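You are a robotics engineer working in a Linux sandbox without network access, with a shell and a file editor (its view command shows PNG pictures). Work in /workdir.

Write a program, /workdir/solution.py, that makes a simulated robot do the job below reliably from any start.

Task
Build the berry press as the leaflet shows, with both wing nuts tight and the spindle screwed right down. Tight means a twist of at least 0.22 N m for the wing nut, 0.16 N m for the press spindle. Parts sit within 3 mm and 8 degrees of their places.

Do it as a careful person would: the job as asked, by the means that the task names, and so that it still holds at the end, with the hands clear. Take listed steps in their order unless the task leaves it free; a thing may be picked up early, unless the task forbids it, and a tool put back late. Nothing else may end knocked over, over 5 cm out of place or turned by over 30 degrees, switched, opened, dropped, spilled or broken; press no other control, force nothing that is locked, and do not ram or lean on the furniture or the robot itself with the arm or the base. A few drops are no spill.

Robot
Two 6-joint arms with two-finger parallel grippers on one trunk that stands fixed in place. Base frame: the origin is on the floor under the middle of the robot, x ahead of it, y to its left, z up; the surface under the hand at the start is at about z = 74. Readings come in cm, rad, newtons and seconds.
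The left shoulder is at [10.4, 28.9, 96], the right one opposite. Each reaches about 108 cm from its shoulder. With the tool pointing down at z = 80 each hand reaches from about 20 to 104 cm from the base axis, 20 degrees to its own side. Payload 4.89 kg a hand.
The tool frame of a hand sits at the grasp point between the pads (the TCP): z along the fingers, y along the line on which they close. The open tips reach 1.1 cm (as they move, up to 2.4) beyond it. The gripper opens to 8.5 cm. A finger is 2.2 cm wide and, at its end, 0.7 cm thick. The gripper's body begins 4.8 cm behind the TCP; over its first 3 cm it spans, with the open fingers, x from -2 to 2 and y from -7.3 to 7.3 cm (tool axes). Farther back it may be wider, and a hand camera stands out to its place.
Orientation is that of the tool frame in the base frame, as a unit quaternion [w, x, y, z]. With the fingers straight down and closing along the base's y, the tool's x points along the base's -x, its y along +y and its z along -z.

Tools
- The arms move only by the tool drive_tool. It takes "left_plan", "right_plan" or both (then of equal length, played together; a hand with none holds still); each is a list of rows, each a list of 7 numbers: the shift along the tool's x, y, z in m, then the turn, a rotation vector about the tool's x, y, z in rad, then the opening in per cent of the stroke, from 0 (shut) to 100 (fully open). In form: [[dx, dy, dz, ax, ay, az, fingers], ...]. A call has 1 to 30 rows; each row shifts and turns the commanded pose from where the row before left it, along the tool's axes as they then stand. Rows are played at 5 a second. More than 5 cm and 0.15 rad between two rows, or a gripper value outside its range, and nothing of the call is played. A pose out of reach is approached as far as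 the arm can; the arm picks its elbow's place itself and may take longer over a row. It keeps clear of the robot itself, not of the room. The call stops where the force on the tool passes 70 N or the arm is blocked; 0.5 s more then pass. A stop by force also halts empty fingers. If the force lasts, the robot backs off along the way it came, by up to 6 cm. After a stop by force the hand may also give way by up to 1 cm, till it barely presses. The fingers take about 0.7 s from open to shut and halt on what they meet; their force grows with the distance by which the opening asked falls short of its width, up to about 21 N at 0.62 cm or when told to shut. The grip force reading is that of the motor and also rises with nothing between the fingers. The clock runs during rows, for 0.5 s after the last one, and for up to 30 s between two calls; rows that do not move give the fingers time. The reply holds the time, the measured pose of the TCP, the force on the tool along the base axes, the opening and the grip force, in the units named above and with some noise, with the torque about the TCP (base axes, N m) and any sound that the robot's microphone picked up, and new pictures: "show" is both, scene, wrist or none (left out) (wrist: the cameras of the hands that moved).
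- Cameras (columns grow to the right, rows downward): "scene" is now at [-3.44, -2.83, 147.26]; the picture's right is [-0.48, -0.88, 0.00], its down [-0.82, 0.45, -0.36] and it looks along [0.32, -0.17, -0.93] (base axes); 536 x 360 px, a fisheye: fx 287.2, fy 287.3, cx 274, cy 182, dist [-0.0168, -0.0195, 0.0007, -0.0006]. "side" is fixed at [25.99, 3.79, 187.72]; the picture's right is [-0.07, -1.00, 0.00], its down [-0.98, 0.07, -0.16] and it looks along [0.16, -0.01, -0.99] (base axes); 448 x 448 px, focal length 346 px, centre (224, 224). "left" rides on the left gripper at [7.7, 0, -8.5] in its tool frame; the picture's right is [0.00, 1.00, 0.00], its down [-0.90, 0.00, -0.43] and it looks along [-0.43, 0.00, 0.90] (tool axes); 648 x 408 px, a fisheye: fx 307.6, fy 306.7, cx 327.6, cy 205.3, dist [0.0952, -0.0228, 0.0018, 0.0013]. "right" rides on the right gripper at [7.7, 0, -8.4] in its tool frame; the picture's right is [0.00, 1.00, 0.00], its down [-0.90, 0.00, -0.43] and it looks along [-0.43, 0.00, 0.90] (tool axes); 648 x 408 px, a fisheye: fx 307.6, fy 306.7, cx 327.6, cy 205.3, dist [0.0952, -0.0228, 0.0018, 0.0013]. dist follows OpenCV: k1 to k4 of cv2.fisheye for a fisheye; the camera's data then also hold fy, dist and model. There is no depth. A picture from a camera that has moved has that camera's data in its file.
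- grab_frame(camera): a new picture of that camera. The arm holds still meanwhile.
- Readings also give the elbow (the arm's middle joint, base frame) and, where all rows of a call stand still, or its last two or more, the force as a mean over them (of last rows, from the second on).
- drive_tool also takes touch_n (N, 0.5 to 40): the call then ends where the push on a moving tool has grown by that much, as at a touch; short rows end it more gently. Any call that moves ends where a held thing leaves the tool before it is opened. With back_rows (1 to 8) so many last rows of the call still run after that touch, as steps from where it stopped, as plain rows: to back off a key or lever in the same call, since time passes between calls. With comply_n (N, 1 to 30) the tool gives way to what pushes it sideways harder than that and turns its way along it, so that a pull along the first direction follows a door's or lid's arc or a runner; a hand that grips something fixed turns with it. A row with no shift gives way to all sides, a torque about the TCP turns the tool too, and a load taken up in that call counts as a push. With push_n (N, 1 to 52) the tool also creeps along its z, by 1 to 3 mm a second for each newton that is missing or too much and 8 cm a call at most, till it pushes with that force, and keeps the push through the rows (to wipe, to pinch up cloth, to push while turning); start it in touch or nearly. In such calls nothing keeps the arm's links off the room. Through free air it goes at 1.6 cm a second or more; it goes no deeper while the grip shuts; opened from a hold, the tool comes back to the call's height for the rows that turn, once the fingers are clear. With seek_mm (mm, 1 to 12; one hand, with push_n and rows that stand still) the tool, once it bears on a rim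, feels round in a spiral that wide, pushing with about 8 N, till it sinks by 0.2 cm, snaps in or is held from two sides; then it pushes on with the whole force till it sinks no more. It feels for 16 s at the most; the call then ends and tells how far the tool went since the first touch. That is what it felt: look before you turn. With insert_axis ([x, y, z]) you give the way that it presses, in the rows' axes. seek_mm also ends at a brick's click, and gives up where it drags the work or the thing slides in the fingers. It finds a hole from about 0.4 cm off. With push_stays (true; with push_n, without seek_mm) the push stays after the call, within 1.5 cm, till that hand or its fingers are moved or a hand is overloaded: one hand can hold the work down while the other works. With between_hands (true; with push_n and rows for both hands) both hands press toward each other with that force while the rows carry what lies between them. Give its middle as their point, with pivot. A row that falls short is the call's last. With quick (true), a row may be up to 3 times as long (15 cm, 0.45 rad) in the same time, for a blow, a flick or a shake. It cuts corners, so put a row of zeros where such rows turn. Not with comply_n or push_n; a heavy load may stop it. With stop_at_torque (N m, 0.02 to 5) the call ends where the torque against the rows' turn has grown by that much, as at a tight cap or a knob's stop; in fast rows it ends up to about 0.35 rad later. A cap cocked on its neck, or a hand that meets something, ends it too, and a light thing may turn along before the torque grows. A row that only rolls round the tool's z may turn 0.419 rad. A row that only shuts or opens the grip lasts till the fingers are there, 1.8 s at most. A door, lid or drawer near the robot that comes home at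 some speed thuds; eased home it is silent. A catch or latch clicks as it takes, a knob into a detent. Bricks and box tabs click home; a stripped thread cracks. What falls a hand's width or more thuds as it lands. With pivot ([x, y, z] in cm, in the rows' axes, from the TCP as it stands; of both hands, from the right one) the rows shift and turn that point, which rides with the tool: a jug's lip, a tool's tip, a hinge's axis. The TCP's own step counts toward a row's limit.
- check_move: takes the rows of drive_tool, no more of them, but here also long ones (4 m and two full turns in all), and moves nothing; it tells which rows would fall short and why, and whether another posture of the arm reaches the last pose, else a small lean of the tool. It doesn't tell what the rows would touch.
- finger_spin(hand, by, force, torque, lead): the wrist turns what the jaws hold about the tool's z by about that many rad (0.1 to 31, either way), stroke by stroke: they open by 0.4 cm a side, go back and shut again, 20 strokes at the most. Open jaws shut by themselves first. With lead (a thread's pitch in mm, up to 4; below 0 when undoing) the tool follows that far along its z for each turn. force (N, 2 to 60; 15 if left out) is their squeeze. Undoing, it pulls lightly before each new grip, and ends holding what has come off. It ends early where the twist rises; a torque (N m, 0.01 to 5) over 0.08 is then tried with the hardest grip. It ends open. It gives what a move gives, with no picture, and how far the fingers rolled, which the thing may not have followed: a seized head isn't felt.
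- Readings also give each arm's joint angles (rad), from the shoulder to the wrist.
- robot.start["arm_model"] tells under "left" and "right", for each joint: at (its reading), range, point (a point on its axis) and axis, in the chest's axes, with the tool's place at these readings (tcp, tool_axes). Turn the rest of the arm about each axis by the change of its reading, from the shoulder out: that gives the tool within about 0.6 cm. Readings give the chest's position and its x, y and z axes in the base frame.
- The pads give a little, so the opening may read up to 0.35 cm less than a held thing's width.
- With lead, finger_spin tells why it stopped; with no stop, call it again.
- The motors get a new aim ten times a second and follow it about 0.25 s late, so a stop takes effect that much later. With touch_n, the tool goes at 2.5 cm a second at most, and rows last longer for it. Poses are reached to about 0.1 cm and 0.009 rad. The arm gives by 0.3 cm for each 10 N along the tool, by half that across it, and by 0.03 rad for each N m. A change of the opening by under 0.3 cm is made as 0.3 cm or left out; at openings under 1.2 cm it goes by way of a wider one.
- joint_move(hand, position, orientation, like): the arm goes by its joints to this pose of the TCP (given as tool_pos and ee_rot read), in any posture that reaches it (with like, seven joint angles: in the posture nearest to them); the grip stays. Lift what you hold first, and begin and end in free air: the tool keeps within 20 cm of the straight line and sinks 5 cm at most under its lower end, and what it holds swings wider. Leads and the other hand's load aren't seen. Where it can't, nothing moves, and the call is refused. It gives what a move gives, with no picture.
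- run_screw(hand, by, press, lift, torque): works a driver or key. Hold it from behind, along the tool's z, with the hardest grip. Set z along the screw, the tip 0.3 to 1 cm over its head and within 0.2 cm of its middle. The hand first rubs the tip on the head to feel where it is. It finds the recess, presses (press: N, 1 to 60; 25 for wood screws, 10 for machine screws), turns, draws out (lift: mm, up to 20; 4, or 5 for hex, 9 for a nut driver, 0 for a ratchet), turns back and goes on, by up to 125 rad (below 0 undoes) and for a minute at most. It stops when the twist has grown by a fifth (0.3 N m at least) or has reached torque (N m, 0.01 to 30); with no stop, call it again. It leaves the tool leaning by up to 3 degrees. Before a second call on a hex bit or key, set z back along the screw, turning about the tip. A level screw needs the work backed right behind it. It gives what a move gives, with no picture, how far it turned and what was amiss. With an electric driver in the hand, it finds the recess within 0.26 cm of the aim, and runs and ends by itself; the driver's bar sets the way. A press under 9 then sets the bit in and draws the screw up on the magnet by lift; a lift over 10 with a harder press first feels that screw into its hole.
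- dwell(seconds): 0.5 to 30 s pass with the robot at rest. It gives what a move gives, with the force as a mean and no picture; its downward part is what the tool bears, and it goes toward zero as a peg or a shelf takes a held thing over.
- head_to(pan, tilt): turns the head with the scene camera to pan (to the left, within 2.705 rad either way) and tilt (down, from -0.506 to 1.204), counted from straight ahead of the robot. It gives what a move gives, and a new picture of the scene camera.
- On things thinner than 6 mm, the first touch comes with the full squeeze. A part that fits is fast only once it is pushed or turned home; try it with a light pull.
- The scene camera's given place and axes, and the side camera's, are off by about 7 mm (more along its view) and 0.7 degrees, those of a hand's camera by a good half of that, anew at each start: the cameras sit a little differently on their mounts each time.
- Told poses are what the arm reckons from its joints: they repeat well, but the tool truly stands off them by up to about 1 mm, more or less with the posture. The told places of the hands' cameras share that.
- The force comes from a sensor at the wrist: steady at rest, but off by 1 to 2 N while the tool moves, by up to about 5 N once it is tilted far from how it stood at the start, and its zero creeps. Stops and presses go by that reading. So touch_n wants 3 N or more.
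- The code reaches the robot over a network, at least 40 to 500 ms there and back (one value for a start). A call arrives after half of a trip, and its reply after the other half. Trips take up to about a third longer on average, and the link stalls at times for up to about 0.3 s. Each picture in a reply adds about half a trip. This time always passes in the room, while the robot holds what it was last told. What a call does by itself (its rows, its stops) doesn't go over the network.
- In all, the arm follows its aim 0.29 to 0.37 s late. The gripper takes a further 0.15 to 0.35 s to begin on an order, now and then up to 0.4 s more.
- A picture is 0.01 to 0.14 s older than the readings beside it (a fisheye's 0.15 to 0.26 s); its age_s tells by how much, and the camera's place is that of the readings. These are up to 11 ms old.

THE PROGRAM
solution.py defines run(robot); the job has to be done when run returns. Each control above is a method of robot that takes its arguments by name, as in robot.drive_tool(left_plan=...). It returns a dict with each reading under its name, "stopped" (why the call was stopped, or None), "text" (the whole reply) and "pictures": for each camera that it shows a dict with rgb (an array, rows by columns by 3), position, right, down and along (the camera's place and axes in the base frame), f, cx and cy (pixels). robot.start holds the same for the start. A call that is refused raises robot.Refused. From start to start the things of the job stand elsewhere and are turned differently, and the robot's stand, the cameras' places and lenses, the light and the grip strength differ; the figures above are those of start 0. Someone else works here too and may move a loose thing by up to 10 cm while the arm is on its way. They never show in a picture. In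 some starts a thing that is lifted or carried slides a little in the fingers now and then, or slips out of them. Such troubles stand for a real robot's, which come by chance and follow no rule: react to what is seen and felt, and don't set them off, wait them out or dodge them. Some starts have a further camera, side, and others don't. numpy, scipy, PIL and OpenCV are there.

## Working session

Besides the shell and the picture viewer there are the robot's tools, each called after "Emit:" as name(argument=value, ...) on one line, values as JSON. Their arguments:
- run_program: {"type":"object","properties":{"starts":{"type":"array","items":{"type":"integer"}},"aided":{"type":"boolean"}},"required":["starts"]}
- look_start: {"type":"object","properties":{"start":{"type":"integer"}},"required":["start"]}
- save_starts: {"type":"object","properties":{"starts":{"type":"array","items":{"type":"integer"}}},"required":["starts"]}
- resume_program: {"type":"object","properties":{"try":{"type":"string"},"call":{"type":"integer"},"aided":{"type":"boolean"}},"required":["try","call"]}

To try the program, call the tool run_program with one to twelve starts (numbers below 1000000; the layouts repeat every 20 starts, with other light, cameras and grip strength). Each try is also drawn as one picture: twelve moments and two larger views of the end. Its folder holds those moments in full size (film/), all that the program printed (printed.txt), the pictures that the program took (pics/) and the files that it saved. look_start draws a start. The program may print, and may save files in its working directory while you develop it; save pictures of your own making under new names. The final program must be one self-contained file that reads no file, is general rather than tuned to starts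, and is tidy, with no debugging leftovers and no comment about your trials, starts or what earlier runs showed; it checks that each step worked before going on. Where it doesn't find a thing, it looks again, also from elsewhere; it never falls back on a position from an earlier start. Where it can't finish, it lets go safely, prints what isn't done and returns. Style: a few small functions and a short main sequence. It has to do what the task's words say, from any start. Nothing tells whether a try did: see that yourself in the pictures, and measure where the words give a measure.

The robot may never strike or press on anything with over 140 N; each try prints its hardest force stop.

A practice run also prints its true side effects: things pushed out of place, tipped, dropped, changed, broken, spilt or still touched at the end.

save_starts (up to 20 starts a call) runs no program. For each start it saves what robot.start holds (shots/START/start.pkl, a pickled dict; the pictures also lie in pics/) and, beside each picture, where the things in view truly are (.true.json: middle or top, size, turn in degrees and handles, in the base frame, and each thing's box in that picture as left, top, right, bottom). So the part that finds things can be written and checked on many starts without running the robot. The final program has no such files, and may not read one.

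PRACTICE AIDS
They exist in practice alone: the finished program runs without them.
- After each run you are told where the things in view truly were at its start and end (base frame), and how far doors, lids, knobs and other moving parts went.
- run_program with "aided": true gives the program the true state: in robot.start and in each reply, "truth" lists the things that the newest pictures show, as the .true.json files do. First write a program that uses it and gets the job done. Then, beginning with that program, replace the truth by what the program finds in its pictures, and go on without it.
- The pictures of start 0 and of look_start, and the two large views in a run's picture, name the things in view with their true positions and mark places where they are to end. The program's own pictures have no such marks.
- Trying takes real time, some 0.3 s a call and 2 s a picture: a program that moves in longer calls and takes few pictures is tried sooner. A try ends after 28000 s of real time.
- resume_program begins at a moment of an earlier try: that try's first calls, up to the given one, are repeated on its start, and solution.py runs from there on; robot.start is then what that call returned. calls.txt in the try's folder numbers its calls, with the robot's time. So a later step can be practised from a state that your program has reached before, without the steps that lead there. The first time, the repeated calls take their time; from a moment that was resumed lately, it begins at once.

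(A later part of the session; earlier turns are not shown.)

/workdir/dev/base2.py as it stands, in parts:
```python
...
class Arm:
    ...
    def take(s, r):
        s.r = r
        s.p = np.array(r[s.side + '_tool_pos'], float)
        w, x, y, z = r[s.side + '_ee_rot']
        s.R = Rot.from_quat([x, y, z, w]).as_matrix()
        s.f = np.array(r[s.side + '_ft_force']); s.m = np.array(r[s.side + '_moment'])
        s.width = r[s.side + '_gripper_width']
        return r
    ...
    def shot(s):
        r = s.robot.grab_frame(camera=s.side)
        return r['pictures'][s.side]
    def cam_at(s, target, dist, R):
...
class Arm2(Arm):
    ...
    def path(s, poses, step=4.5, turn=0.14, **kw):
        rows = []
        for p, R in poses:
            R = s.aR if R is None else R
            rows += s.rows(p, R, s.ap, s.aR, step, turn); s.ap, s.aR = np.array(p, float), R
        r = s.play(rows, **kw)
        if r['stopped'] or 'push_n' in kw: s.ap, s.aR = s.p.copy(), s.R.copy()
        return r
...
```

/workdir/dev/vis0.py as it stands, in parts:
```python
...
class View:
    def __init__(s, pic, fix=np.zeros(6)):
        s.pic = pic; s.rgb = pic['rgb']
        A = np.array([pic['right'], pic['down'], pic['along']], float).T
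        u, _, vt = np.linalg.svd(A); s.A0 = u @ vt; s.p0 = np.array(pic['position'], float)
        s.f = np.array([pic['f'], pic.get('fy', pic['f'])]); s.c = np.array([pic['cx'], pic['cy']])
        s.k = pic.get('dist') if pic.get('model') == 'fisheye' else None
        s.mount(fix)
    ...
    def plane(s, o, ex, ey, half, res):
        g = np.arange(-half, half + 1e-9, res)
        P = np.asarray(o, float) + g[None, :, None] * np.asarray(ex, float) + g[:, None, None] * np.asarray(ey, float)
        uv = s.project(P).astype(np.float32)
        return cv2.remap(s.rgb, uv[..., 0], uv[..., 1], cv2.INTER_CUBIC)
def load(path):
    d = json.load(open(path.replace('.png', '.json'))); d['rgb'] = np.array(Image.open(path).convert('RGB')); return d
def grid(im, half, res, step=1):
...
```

View /workdir/dev/a.png

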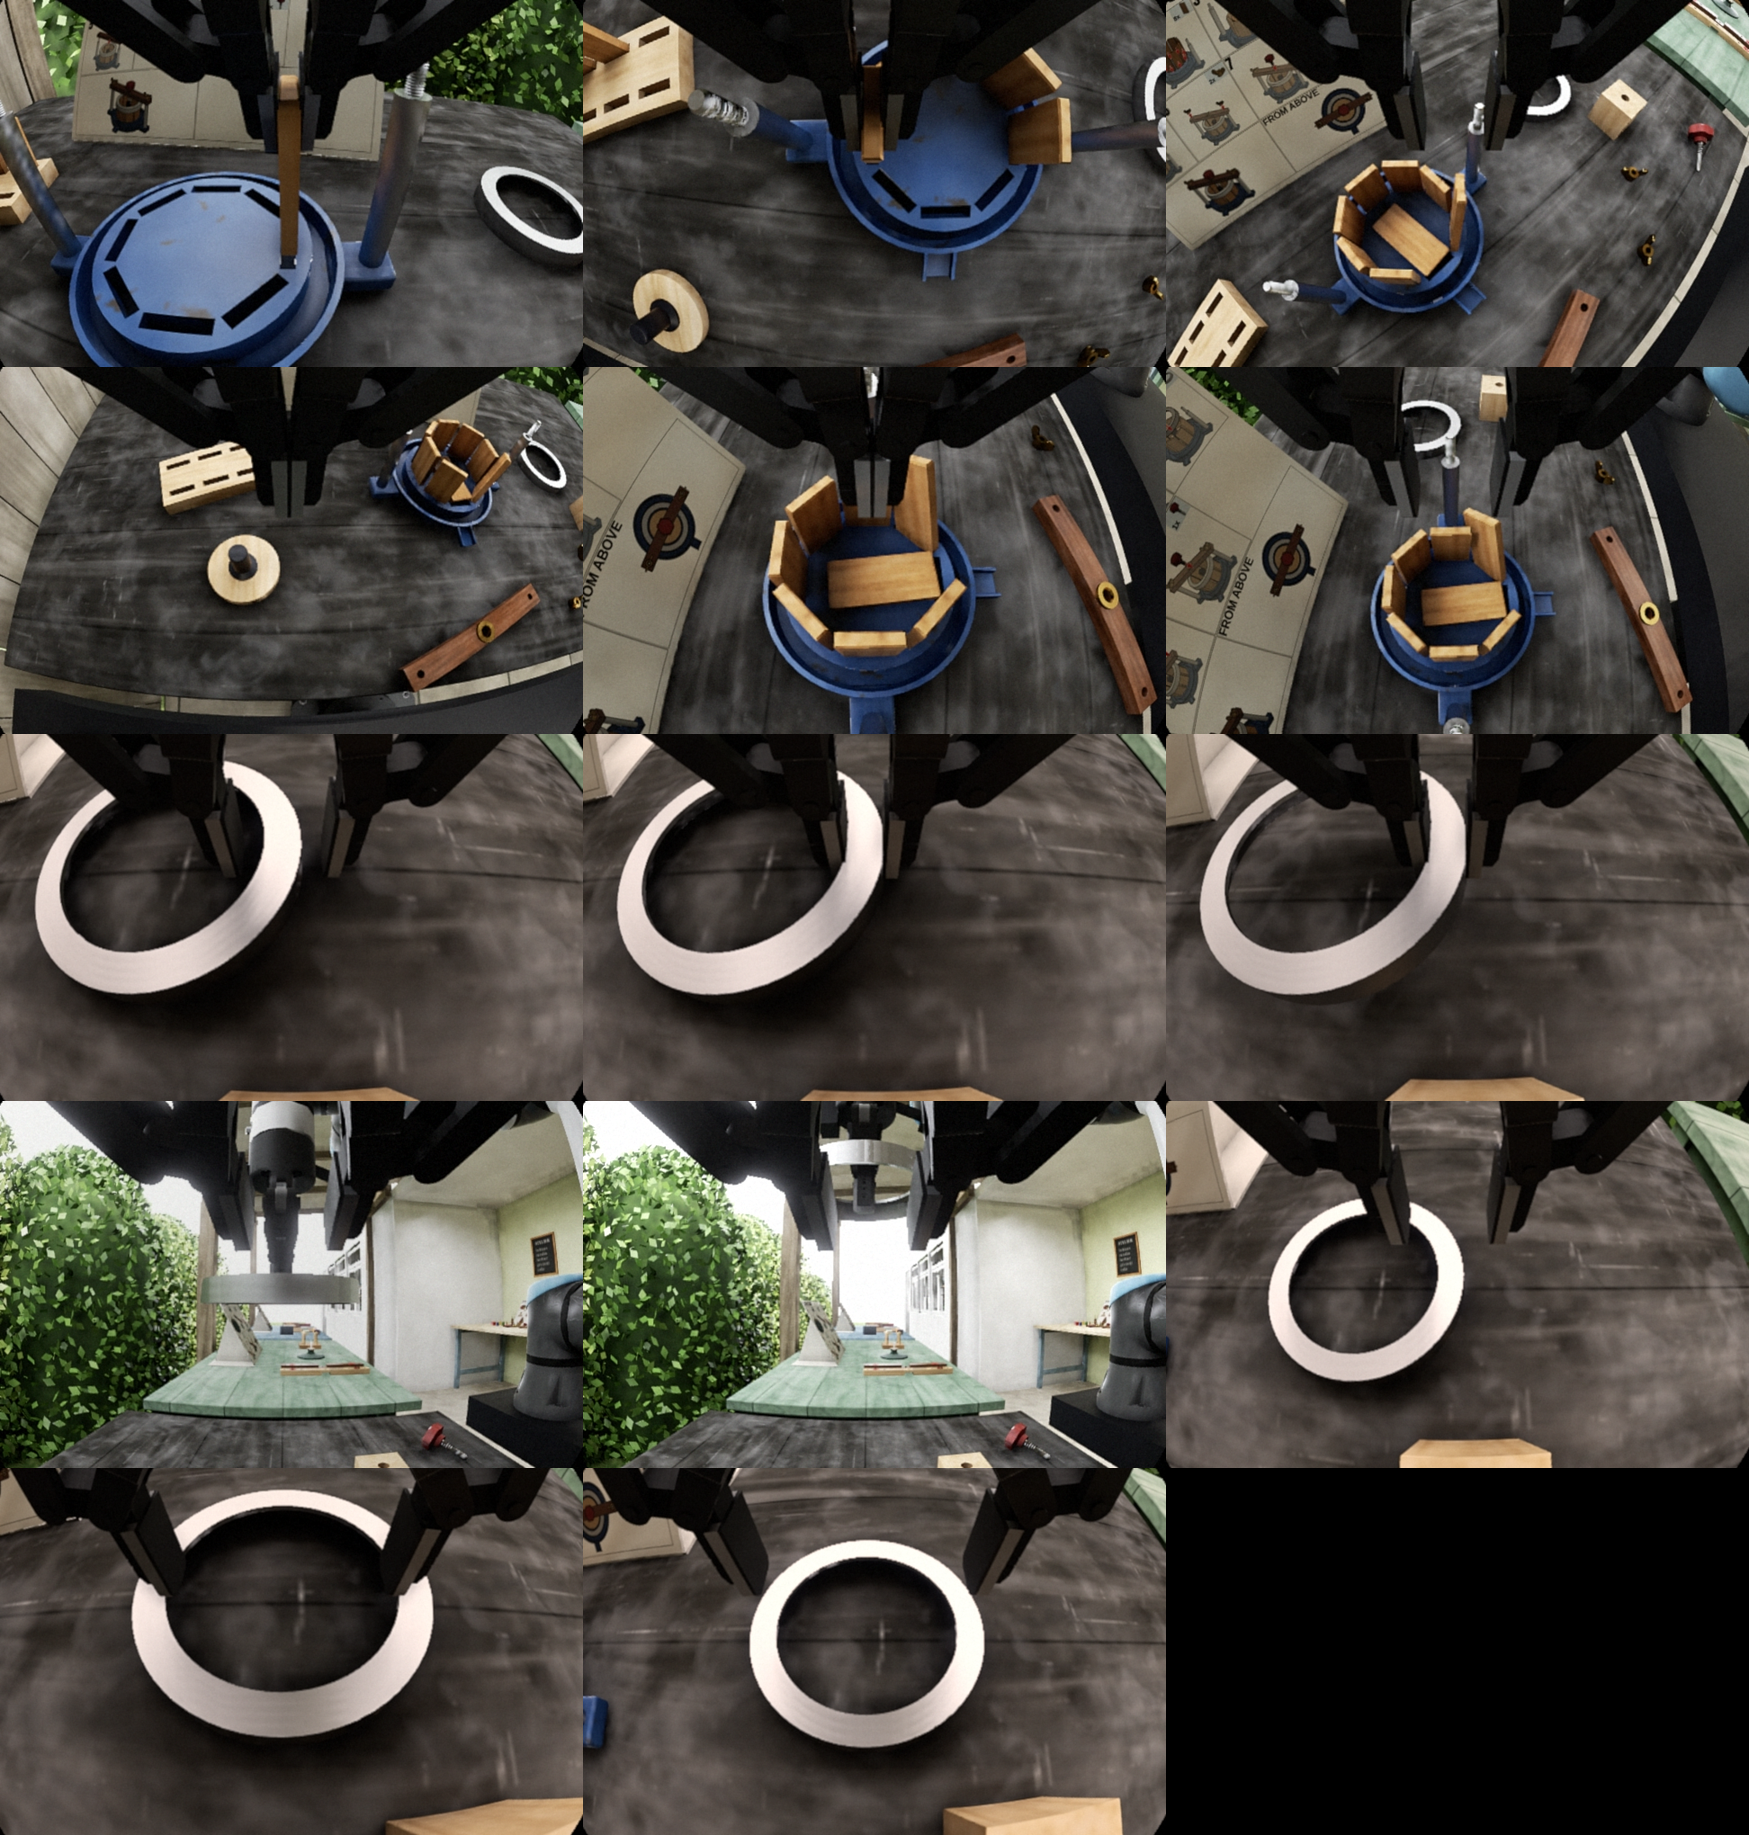

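```bash
cd /workdir; mkdir -p src; cat > src/a_geom.py <<'E'
"""Builds the berry press: staves, plate, hoop, beam, wing nuts, spindle.

Lengths are in cm, angles in rad, and poses are 4 x 4 matrices in the base frame.
"""
import cv2
import numpy as np
from numpy.linalg import inv, norm
from scipy.ndimage import grey_dilation, map_coordinates
from scipy.optimize import least_squares
from scipy.spatial.transform import Rotation

X, Y, Z = np.eye(3)
PI = np.pi
TABLE = 74.0


class Failed(Exception):
    """A step could not be done."""


# ---------------------------------------------------------------- poses

def shift(by):
    pose = np.eye(4)
    pose[:3, 3] = by
    return pose


def turn(rotvec):
    pose = np.eye(4)
    pose[:3, :3] = Rotation.from_rotvec(rotvec).as_matrix()
    return pose


def nudge(change):
    return shift(change[:3]) @ turn(change[3:])


def level(position, yaw=0.0):
    return shift(position) @ turn(yaw * Z)


def at(pose):
    return pose[:3, 3].copy()


def yaw_of(pose):
    return np.arctan2(-pose[0, 1], pose[1, 1])


def rotvec_of(pose):
    return Rotation.from_matrix(pose[:3, :3]).as_rotvec()


def apply(pose, points):
    return np.asarray(points) @ pose[:3, :3].T + pose[:3, 3]


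def wrap(angle, period=2 * PI):
    return (angle + period / 2) % period - period / 2


def unit(vectors):
    return vectors / (norm(vectors, axis=-1, keepdims=True) + 1e-12)


def pointing(position, yaw=0.0, pitch=0.0):
    """A tool pose with the fingers down; a positive pitch lowers the camera's side."""
    return level(position, yaw) @ turn((PI - pitch) * Y)


def raised(pose, height):
    return shift((height - pose[2, 3]) * Z) @ pose


def tip_reach(opening):
    """How far the finger tips stand out beyond the TCP."""
    return np.sqrt(5.7 ** 2 - (opening / 2 - 0.55) ** 2) - 3.3


E
cat > src/b_vision.py <<'E'
# ---------------------------------------------------------------- pictures

class View:
    """A picture of a hand camera, with the camera's pose corrected by its mount."""

    def __init__(self, picture, tool, opening, mount):
        self.rgb, self.tool, self.opening = picture["rgb"], tool, opening
        self.smooth = cv2.GaussianBlur((self.rgb / np.float32(255)) ** 2.2, (0, 0), 0.6)
        self.focal = np.array([picture["f"], picture["fy"]])
        self.centre = np.array([picture["cx"], picture["cy"]])
        self.bulge = np.r_[np.array(picture["dist"])[::-1], 1.0]
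        axes = np.column_stack([picture["right"], picture["down"], picture["along"]])
        self.told = shift(picture["position"]) @ turn(Rotation.from_matrix(axes).as_rotvec())
        self.pose = self.told @ mount

    def project(self, points):
        local = apply(inv(self.pose), points)
        angle = np.arctan2(norm(local[..., :2], axis=-1), local[..., 2])
        radius = angle * np.polyval(self.bulge, np.minimum(angle, 1.3) ** 2)
        return unit(local[..., :2]) * radius[..., None] * self.focal + self.centre

    def shows(self, points):
        """Which points lie in the picture and not behind the gripper."""
        pixel = self.project(points)
        seen = np.all((pixel > 3) & (pixel < np.array(self.rgb.shape[1::-1]) - 4), axis=-1)
        eye = apply(inv(self.tool), at(self.pose))
        rays = apply(inv(self.tool), points) - eye
        for x in (-1.1, 0.0, 1.2):
            part = (x - eye[0]) / np.minimum(rays[..., 0], -1e-6)
            out = abs(eye[1] + part * rays[..., 1]) - self.opening / 2
            up = tip_reach(self.opening) - eye[2] - part * rays[..., 2]
            finger = (out > 0.03) & (up > -0.1) & ((out < 1.4) | (up > 3.9))
            seen &= ~((part < 1) & (finger | (up > 7)))
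        return seen


def edge_peaks(view, edges, pose, reach):
    """Searches across each of the edges for steps in colour.

    Gives the visible edge points, their pixels and normals, and for each half pixel
    along a normal the strength of a step there and its exact offset.
    """
    edges = edges[view.shows(apply(pose, edges[:, :3]))]
    points = edges[:, :3]
    pixel = view.project(apply(pose, points))
    along = unit(view.project(apply(pose, points + 0.01 * edges[:, 3:6])) - pixel)
    normal = along[:, ::-1] * [-1, 1]
    bright = np.sign(np.sum(normal * (view.project(apply(pose, points + 0.01 * edges[:, 6:])) - pixel), 1))
    steps = np.arange(-reach - 3, reach + 3.1, 0.5)
    spots = pixel[:, None] + steps[:, None] * normal[:, None]
    light = np.stack([map_coordinates(view.smooth[..., c], [spots[..., 1], spots[..., 0]], order=1, mode="nearest")
                      for c in range(3)], -1)
    tone = 255 * light ** (1 / 2.2)
    change = tone[:, 4:] - tone[:, :-4]
    contrast = norm(change, axis=-1) * (change.sum(-1) * bright[:, None] >= 0)
    slope = norm(light[:, 4:] - light[:, :-4], axis=-1)
    before, here, after = slope[:, :-4], slope[:, 2:-2], slope[:, 4:]
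    is_peak = (here >= slope[:, 1:-3]) & (here > slope[:, 3:-1]) & (here >= before) & (here > after)
    strength = is_peak * (1 - np.exp(-(contrast[:, 2:-2] / 22) ** 2))
    offset = steps[4:-4] + (after - before) / np.maximum(2 * (2 * here - before - after), 1e-9)
    return points, pixel, normal, strength, np.where(is_peak, offset, 0)


def pixel_rates(view, pose, points, normal):
    """How far each edge point moves along its normal for each of six changes of pose."""
    pixel = view.project(apply(pose, points))
    return np.column_stack([np.sum(normal * (view.project(apply(pose @ nudge(1e-4 * step), points)) - pixel), 1)
                            for step in np.eye(6)]) / 1e-4


def nearest_edges(view, edges, pose, reach):
    """The visible edge points, the pixels of the nearest steps, their normals and strengths."""
    points, pixel, normal, strength, offset = edge_peaks(view, edges, pose, reach)
    best = np.arange(len(points)), np.argmax(strength / (1 + (offset / reach) ** 2), axis=1)
    return points, pixel + offset[best][:, None] * normal, normal, strength[best]


def outline(shape, view, pose):
    return shape(apply(inv(pose), at(view.pose)))


def scan(views, shape, pose, slack):
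    """Tries many poses within about the slack, and gives the one with most edges on steps."""
    rates, strengths, reach = [], [], 40
    for view in views:
        points, _, normal, strength, _ = edge_peaks(view, outline(shape, view, pose), pose, reach)
        rates.append(pixel_rates(view, pose, points, normal) * slack)
        strengths.append(strength)
    rates, strengths = np.vstack(rates), np.vstack(strengths)
    rng, best = np.random.default_rng(0), np.zeros((1, 6))
    for spread, blur in ((1.0, 4.0), (0.4, 3.0), (0.2, 2.0), (0.08, 1.5), (0.04, 1.5)):
        cone = -abs(np.arange(-blur, blur + 0.1, 0.5))[None] / blur
        field = np.pad(grey_dilation(strengths, structure=cone), ((0, 0), (1, 1)))
        trials = best[rng.integers(len(best), size=2500)]
        trials = trials + rng.normal(size=trials.shape) * spread * rng.uniform(0.2, 1.3, (2500, 1)) * (slack > 0)
        trials = np.vstack([best, trials])
        cell = np.clip(np.rint(2 * trials @ rates.T).astype(int) + 2 * reach + 1, 0, 4 * reach + 2)
        score = field[np.arange(len(rates)), cell].sum(1) / max(len(rates), 1) - 0.004 * np.sum(trials ** 2, 1)
        best = trials[np.argsort(-score)[:40]]
    return pose @ nudge(best[0] * slack)


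def fit(views, shape, guess, slack):
    """The pose near the guess at which the shape's edges match the views, and the share that match.

    The slack tells how far off the guess may be along and about each of the shape's axes.
    """
    slack = np.array(slack, float)
    pose = scan(views, shape, scan(views, shape, guess, slack), slack / 3)
    for reach, scale in ((3, 1.5), (2, 0.8), (2, 0.5), (2, 0.4)):
        rates, gaps, strengths = [], [], []
        for view in views:
            points, found, normal, strength = nearest_edges(view, outline(shape, view, pose), pose, reach)
            rates.append(pixel_rates(view, pose, points, normal) * slack)
            gaps.append(np.sum(normal * (found - view.project(apply(pose, points))), 1))
            strengths.append(strength)
        rates, gaps, strengths = np.vstack(rates), np.hstack(gaps), np.hstack(strengths)
        gone = inv(guess) @ pose
        gone = np.r_[at(gone), rotvec_of(gone)] * slack / (slack ** 2 + 1e-12)
        step = np.zeros(6)
        for _ in range(6):
            weighted = rates.T * strengths / (scale ** 2 + (gaps - rates @ step) ** 2)
            step = np.linalg.solve(weighted @ rates + np.eye(6), weighted @ gaps - gone)
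        pose = pose @ nudge(step * slack)
    return pose, np.sum((strengths > 0.3) & (abs(gaps - rates @ step) < 0.9)) / max(len(gaps), 25)


E
cat > src/c_shapes.py <<'E'
# ---------------------------------------------------------------- the parts' edges
# An edge point is a row: its place, the edge's direction, and the way to its brighter side (or zeros).
# A shape gives a part's edge points in the part's own frame, as seen from the eye.

def line(start, end, count, bright=(0, 0, 0)):
    start, end = np.array(start, float), np.array(end, float)
    points = start + np.linspace(0, 1, count + 2)[1:-1, None] * (end - start)
    return np.hstack([points, np.tile(np.r_[unit(end - start), bright], (count, 1))])


def circle(centre, radius, count, inside=0):
    """inside is 1 where the inside is the brighter side, -1 where it is the darker."""
    angle = np.arange(count) * 2 * PI / count
    out = np.column_stack([np.cos(angle), np.sin(angle), 0 * angle])
    return np.hstack([centre + radius * out, np.cross(Z, out), -inside * out])


def rectangle(centre, half_x, half_y, counts, inside=0):
    x, y = half_x * X, half_y * Y
    return np.vstack([line(centre + s * a - b, centre + s * a + b, count, -inside * s * a)
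                      for a, b, count in ((y, x, counts[0]), (x, y, counts[1])) for s in (1, -1)])


def flanks(eye, foot, radius, height, count):
    """The two outlines of an upright cylinder."""
    toward = (eye - foot) * [1, 1, 0]
    cos = min(radius / (norm(toward) + 1e-9), 1.0)
    feet = [foot + radius * (cos * unit(toward) + s * np.sqrt(1 - cos ** 2) * np.cross(Z, unit(toward)))
            for s in (1, -1)]
    return np.vstack([line(point, point + height * Z, count) for point in feet])


def placed(pose, edges):
    return np.hstack([apply(pose, edges[:, :3]), edges[:, 3:6] @ pose[:3, :3].T, edges[:, 6:] @ pose[:3, :3].T])


SLOTS = [turn(k * PI / 4 * Z) @ level(5.21 * X, PI / 2) for k in range(8)]


def slot_edges(eye):
    return np.vstack([placed(slot, rectangle(0 * Z, 1.85, 0.45, (8, 2), -1)) for slot in SLOTS])


def held_stave_edges(eye):
    """The stave's origin is where it is gripped, 1.3 below the middle of its top."""
    near = 1.8 * np.sign(eye[0])
    across = [line([x, -0.36, z], [x, 0.36, z], 8) for x, z in ((near, -6.7), (near, 1.3), (-near, 1.3))]
    return np.vstack(across + [line([near, y, -6.7], [near, y, 1.3], 14) for y in (0.4, -0.4)])


E
cat > dev/dv.py <<'E'
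import sys, glob, json, pickle, time
from PIL import Image
src = ''.join(open(f).read() for f in sorted(glob.glob('/workdir/src/*.py')))
exec(compile(src, 'solution', 'exec'))
np.set_printoptions(precision=3, suppress=True, linewidth=200)
def loadpic(path):
    d = json.load(open(path.replace('.png', '.json'))); d['rgb'] = np.array(Image.open(path).convert('RGB')); return d
def mkview(path, opening, mount, start=0):
    side = 'left' if 'left' in path else 'right'
    st = pickle.load(open(f'/workdir/shots/{start}/start.pkl', 'rb'))
    tool0 = pointing(st[side + '_tool_pos']); v0 = View(st['pictures'][side], tool0, 8.5, np.eye(4))
    v = View(loadpic(path), tool0, opening, mount); v.tool = v.told @ inv(v0.told) @ tool0
    return v
def draw(view, shape, pose, size=480, pad=25, guess=None):
    e = outline(shape, view, pose)
    pts, found, normal, st = nearest_edges(view, e, pose, 2)
    uv = view.project(apply(pose, pts)); gap = np.sum(normal * (found - uv), 1)
    if len(uv) == 0: uv = np.array([[0, 0], [647, 407.]]); gap = st = np.zeros(2)
    lo, hi = uv.min(0) - pad, uv.max(0) + pad; c = (lo + hi) / 2; s = size / max(hi - lo)
    M = np.array([[-s, 0, size / 2 + s * c[0]], [0, -s, size / 2 + s * c[1]]])
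    im = cv2.warpAffine((255 * (view.rgb / 255) ** .75).astype(np.uint8), M, (size, size), flags=cv2.INTER_CUBIC)
    for p, g, t in zip(uv, gap, st):
        q = M @ np.r_[p, 1]; cv2.circle(im, tuple(np.rint(q * 16).astype(int)), 24, (0, 255, 0) if t > .3 and abs(g) < .9 else (255, 0, 255), -1, cv2.LINE_AA, 4)
    return im
def label(im, t):
    cv2.putText(im, t, (3, 14), 0, .45, (0, 0, 0), 3); cv2.putText(im, t, (3, 14), 0, .45, (255, 255, 0), 1); return im
def save(name, ims, cols=4):
    h = max(i.shape[0] for i in ims); w = max(i.shape[1] for i in ims)
    M = np.zeros((h * ((len(ims) + cols - 1) // cols), w * min(cols, len(ims)), 3), np.uint8)
    for k, i in enumerate(ims):
        if i.ndim == 2: i = np.dstack([i] * 3)
        M[(k // cols) * h:(k // cols) * h + i.shape[0], (k % cols) * w:(k % cols) * w + i.shape[1]] = i
    Image.fromarray(M).save('/workdir/dev/' + name)
def six(T): return np.r_[at(T), np.degrees(rotvec_of(T))].round(2)
E
cat > dev/t1.py <<'E'
from dv import *
mount = nudge(pickle.load(open('/workdir/dev/fix_left.pkl', 'rb'))); print(pickle.load(open('/workdir/dev/fix_left.pkl', 'rb')).tolist(), pickle.load(open('/workdir/dev/fix_right.pkl', 'rb')).tolist())
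def P(r): return sorted(f for f in glob.glob(f'/workdir/runs/{r}_start0/pics/*left.png') if '000_' not in f)
ims = []
for f, pit, back in [(x, 0, 1.7) for x in P('005')[1:5] + P('004')[3:6]] + [(P('006')[0], .5, 1.2)]:
    v = mkview(f, .8, mount)
    g = v.tool @ inv(pointing([0, 0, 0], 0, pit) @ shift(-back * Z))
    t = time.time(); T, q = fit([v], held_stave_edges, g, [.3, .05, .3, .005, .1, .005])
    print(six(inv(g) @ T), round(q, 2), 'foot', apply(inv(g) @ T, -6.7 * Z), round(time.time() - t, 2)); ims.append(draw(v, held_stave_edges, T))
save('a.png', ims)
E
cd dev; python3 t1.py
```

```text
[0.0333202756419633, 0.04698613856775276, 0.7564121070892303, -0.002147298335912595, 0.0012970334323943638, 0.005173937212999452] [-0.2937319235084045, -0.09894487925064077, 0.6695086523921789, -0.004138468078466429, 0.00796236361559757, -0.005178851114097462]
[-0.15  0.02 -0.06 -0.19 -0.95 -0.03] 0.98 foot [-0.036 -0.007 -6.757] 0.03
[-0.14  0.02 -0.06 -0.07 -0.89 -0.06] 0.96 foot [-0.04   0.009 -6.763] 0.02
[-0.13  0.02 -0.07 -0.05 -1.1  -0.02] 0.98 foot [-0.006  0.014 -6.765] 0.02
[-0.13  0.03 -0.08  0.32 -1.07 -0.02] 1.0 foot [-0.004  0.065 -6.774] 0.02
[-0.07  0.02 -0.09 -0.2  -1.   -0.03] 0.98 foot [ 0.047 -0.008 -6.788] 0.02
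[-0.04  0.03 -0.13 -0.04 21.55 -0.01] 0.88 foot [-2.505  0.021 -6.367] 0.02
[ 0.16  0.03 -0.26 -0.09 23.83 -0.02] 0.98 foot [-2.551  0.016 -6.385] 0.02
[ 0.19  0.02 -0.04 -0.06  0.82 -0.  ] 0.92 foot [ 0.089  0.009 -6.743] 0.02
```

View /workdir/dev/a.png

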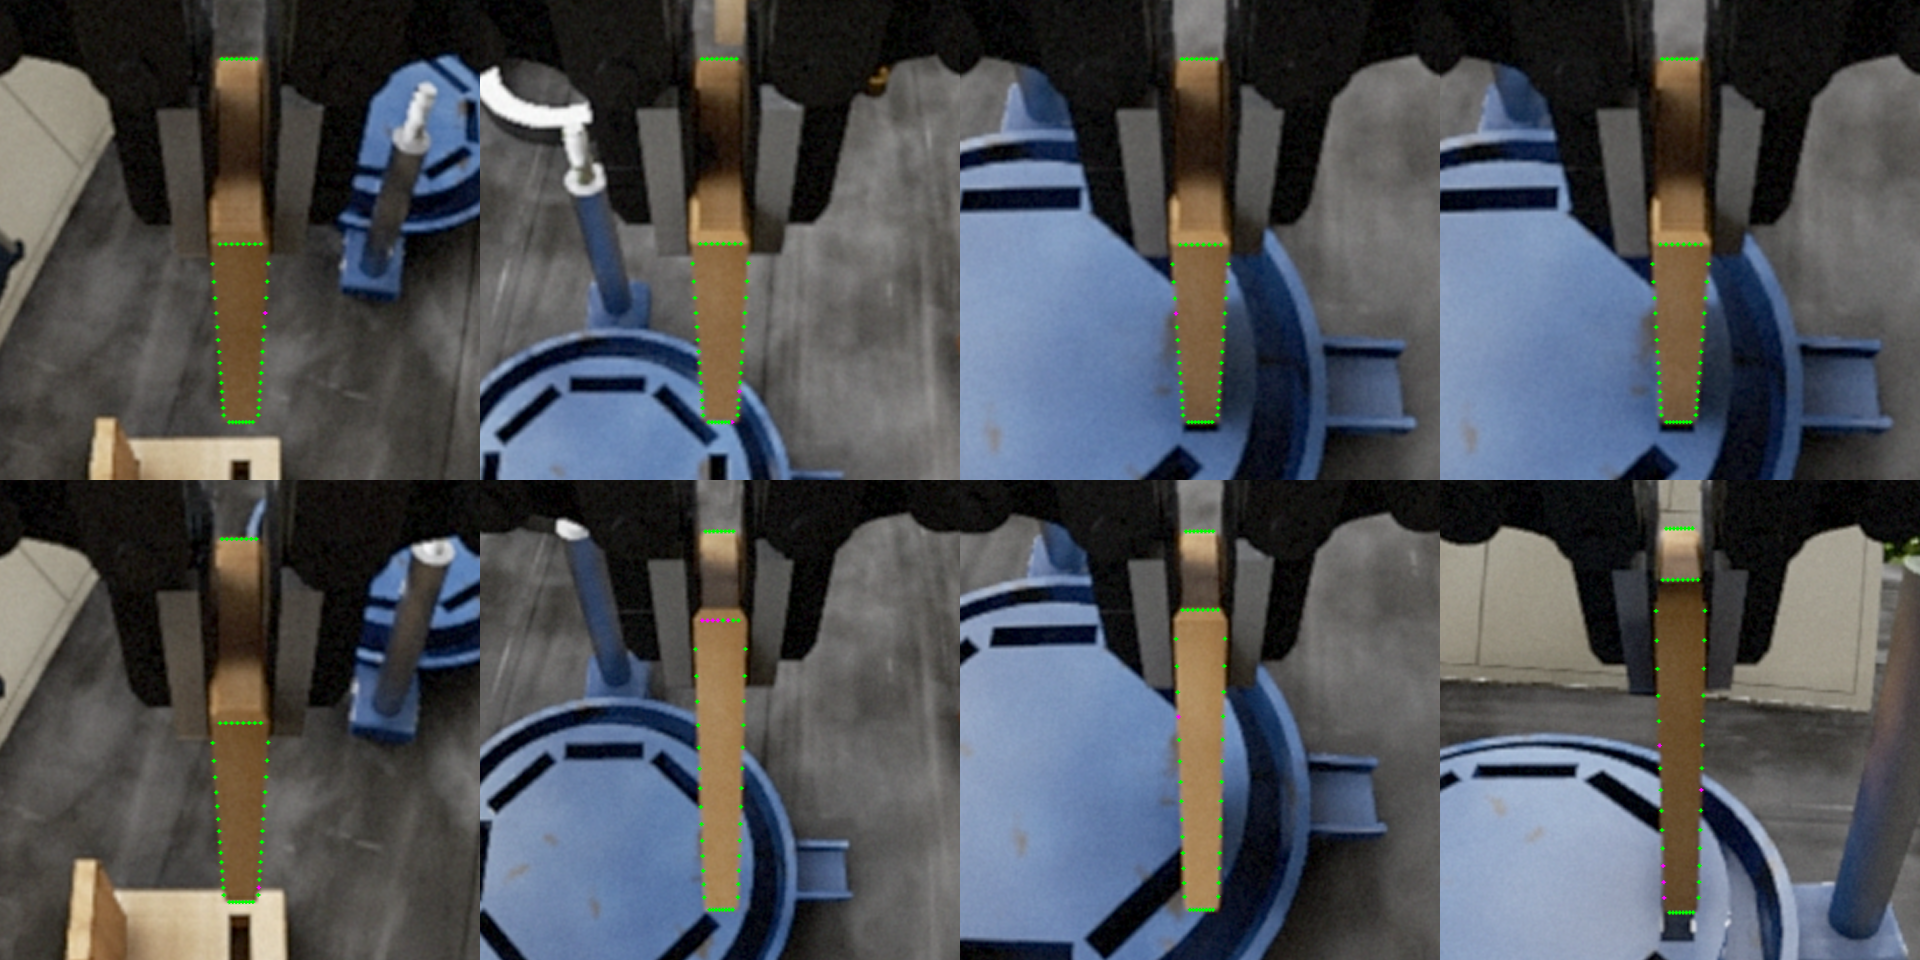

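```bash
cd /workdir/dev; cat > t2.py <<'E'
from dv import *
M = {s: nudge(pickle.load(open(f'/workdir/dev/fix_{s}.pkl', 'rb'))) for s in ('left', 'right')}
def V(r, n, w=8.5): return mkview(f'/workdir/runs/{r}_start0/pics/{n}.png', w, M[n.split('_')[1]])
def P(r): return sorted(f.split('/')[-1][:-4] for f in glob.glob(f'/workdir/runs/{r}_start0/pics/*.png') if '000_' not in f)
ims = []
def dims(name, views, make, g, T, slack, show=2):
    g = np.array(g, float); slack = np.array(slack, float)
    T, q = fit(views, make(g), T, slack)
    for reach in (5, 4, 3, 2, 2):
        obs = []
        for v in views:
            e = outline(make(g), v, T); keep = v.shows(apply(T, e[:, :3])); obs.append((keep,) + nearest_edges(v, e, T, reach))
        def res(x):
            T2 = T @ nudge(x[:6] * (slack > 0))
            return np.concatenate([np.sum(o[3] * (o[2] - v.project(apply(T2, outline(make(x[6:]), v, T)[o[0], :3]))), 1) * o[4] for v, o in zip(views, obs)] + [x[6:] - g])
        x = least_squares(res, np.r_[np.zeros(6), g], loss='cauchy', f_scale=reach / 4).x
        T = T @ nudge(x[:6] * (slack > 0)); g = x[6:]
    print(name, six(T), g, [round(fit([v], make(g), T, slack / 5)[1], 2) for v in views])
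    for v in views[:show]: ims.append(draw(v, make(g), T))
    return T
if __name__ == '__main__':
  S = [.3, .3, 0, 0, 0, .03]
  dims('hoop', [V('002', n) for n in ('042_right', '038_right', '047_right')], lambda g: lambda e: np.vstack([circle(g[2] * Z, g[0], 60, 1), circle(g[2] * Z, g[1], 50, -1)]), [6.38, 4.85, 1.8], level([54.2, -29.4, 74]), S, 0)
  dims('plate', [V('002', n) for n in ('106_left', '101_left', '096_left')] + [V('006', P('006')[1], .8)], lambda g: lambda e: np.vstack([circle(g[1] * Z, g[0], 60, 1), circle(g[3] * Z, g[2], 24, -1), circle(g[5] * Z, g[4], 16), flanks(e, 2 * Z, g[6], 3.4, 6)]), [4.4, 1.2, 1.75, 1.4, 1, 5.6, 1], level([28, 23, 74]), S, 1)
  dims('beam', [V('005', P('005')[3], .8), V('002', '101_left'), V('005', P('005')[5], .8), V('005', P('005')[2], .8), V('002', '106_left'), V('006', P('006')[3], 0), V('003', P('003')[0])], lambda g: lambda e: np.vstack([rectangle(g[0] * Z, g[1], g[2], (30, 4), 1), circle([g[3], 0, g[0]], g[4], 12, -1), circle([-g[3], 0, g[0]], g[4], 12, -1), circle(g[5] * Z, g[6], 12, -1), circle(g[5] * Z, g[7], 18)]), [1.9, 12, 1.5, 10.6, .47, 2.2, .62, 1.3], level([23.7, -1, 74], np.radians(112)), S, 2)
  dims('nut', [V('002', n) for n in ('052_right', '057_right', '076_right', '081_right')], lambda g: lambda e: np.vstack([circle(g[0] * Z, g[1], 14, -1), circle(g[0] * Z, g[2], 18)] + [rectangle([s * g[3], 0, g[4]], g[5], g[6], (3, 2)) for s in (1, -1)]), [1.25, .4, .85, 1.7, 2.2, .4, .2], level([33.9, -30, 74], np.radians(-133)), S, 2)
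  dims('block', [V('002', n) for n in ('081_right', '076_right', '038_right')], lambda g: lambda e: np.vstack([circle(g[0] * Z, g[1], 16, -1), rectangle(g[0] * Z, g[2], g[2], (10, 10), 1)]), [5.6, .68, 2.8], level([42, -36, 74]), S, 0)
  dims('rack', [V('002', n) for n in ('096_left', '087_left', '091_left')], lambda g: lambda e: np.vstack([rectangle(g[0] * Z, g[1], g[2], (20, 10), 1)] + [rectangle([g[3] * i, g[4] * j, g[5]], g[6], g[7], (6, 2)) for i in (-1.5, -.5, .5, 1.5) for j in (1, -1)]), [2.4, 10.4, 4.4, 5, 2.6, 8.6, 1.8, .4], level([49.95, 31.65, 74], np.radians(-75)), S, 1)
  pv = [V('003', n) for n in P('003')[:17]]
  dims('pan', pv[7:8] + pv[2:3] + pv, lambda g: lambda e: np.vstack([slot_edges(e), circle(0 * Z, g[0], 40, 1), circle(g[1] * Z, g[2], 40, 1), circle(g[1] * Z, g[3], 40, -1)] + [x for s in (1, -1) for x in (circle([s * g[4], 0, g[5]], g[6], 16), flanks(e, s * g[4] * X, g[6], g[5], 10), circle([s * g[4], 0, g[7]], g[8], 10), flanks(e, np.array([s * g[4], 0, g[5]]), g[9], 3, 6))]), [6.6, -.6, 8.4, 8.0, 10.6, 8.7, .8, 11.8, .35, .4], level([46.698, -.814, 77.39], np.radians(-84.355)), S, 2)
  save('a.png', ims)
E
python3 t2.py
```

```text
hoop [ 54.6  -29.35  74.     0.     0.     5.58] [6.99  5.382 1.31 ] [np.float64(0.15), np.float64(0.19), np.float64(0.32)]
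plate [28.02 23.01 74.    0.    0.    3.84] [4.374 1.343 1.842 1.467 1.039 5.525 1.092] [np.float64(0.78), np.float64(0.83), np.float64(0.83), np.float64(0.87)]
beam [ 23.68  -0.93  74.     0.     0.   111.44] [ 1.738 11.978  1.47  10.409  0.492  2.165  0.784  1.34 ] [np.float64(0.93), np.float64(0.89), np.float64(0.93), np.float64(0.93), np.float64(0.89), np.float64(0.94), np.float64(0.86)]
nut [  33.9   -30.07   74.     -0.     -0.   -132.12] [1.263 0.44  0.845 1.584 2.128 0.398 0.176] [np.float64(0.77), np.float64(0.85), np.float64(0.9), np.float64(0.9)]
block [ 42.02 -36.04  74.     0.     0.     0.43] [5.591 0.709 2.807] [np.float64(1.0), np.float64(1.0), np.float64(1.0)]
rack [ 49.93  31.65  74.     0.     0.   -75.04] [ 2.345 10.414  4.393  4.996  2.608  8.573  1.733  0.311] [np.float64(0.84), np.float64(0.78), np.float64(0.75)]
pan [ 46.7   -0.81  77.39   0.     0.   -84.34] [ 6.598 -0.689  8.493  8.105 10.431  8.818  0.804 11.801  0.299  0.396] [np.float64(0.97), np.float64(0.97), np.float64(0.91), np.float64(0.95), np.float64(0.97), np.float64(0.93), np.float64(0.95), np.float64(0.95), np.float64(0.94), np.float64(0.97), np.float64(0.98), np.float64(0.96), np.float64(0.94), np.float64(0.92), np.float64(0.94), np.float64(0.94), np.float64(0.92), np.float64(0.92), np.float64(0.97)]
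```

View /workdir/dev/a.png

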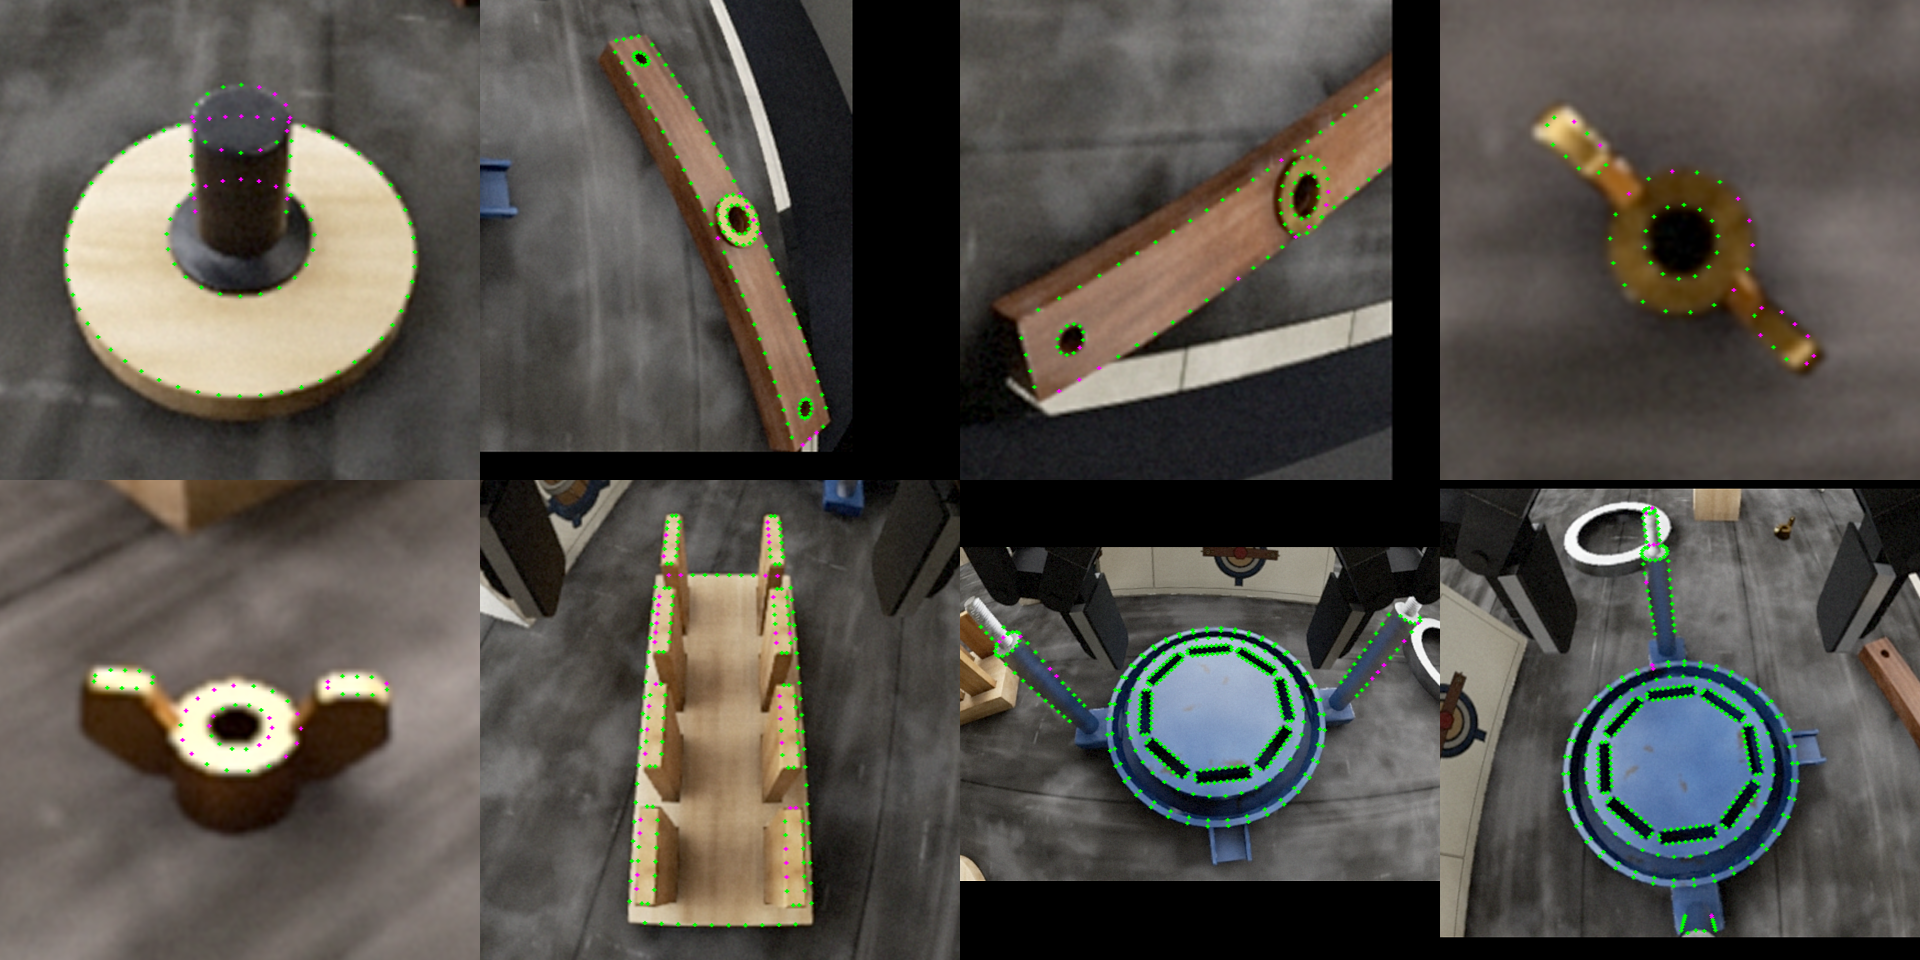

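```bash
cd /workdir/dev; cat > t3.py <<'E'
from t2 import *
S = [.3, .3, 0, 0, 0, 0]
hv = [V('002', n) for n in ('042_right', '038_right', '047_right')]
sh = lambda e: np.vstack([circle(1.8 * Z, 6.4, 60, 1), circle(1.8 * Z, 4.85, 50, -1)])
for v in hv:
    T, q = fit([v], sh, level([54.2, -29.4, 74]), S); print(six(T), q); ims.append(draw(v, sh, T))
v = V('006', P('006')[8], 1.48); T, q = fit([v], sh, level([54.2, -29.4, 77]), S); print(six(T), q); ims.append(draw(v, sh, T))
from vis0 import View as V0, load, grid
fix = pickle.load(open('fix_right.pkl', 'rb'))
for n in ('066_right', '062_right', '071_right', '057_right'):
    v = V0(load(f'../runs/002_start0/pics/{n}.png'), fix); o = np.array([27.4, -44.9, 75.6]); a = np.radians(-57.5)
    ax = np.array([np.cos(a) * .951, np.sin(a) * .951, .309]); ey = unit(np.cross(o - v.p, ax))
    ims.append(grid((255 * (v.plane(o, ax, ey, 4.8, .02) / 255) ** .7).astype(np.uint8), 4.8, .02)[:480, :480])
save('a.png', ims)
E
python3 t3.py
```

```text
[ 54.25 -29.33  74.     0.     0.     0.  ] 0.5909090909090909
[ 54.26 -29.39  74.     0.     0.     0.  ] 0.9727272727272728
[ 54.3  -29.39  74.     0.     0.     0.  ] 0.7454545454545455
[ 54.09 -29.29  77.     0.     0.     0.  ] 0.5735294117647058
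```

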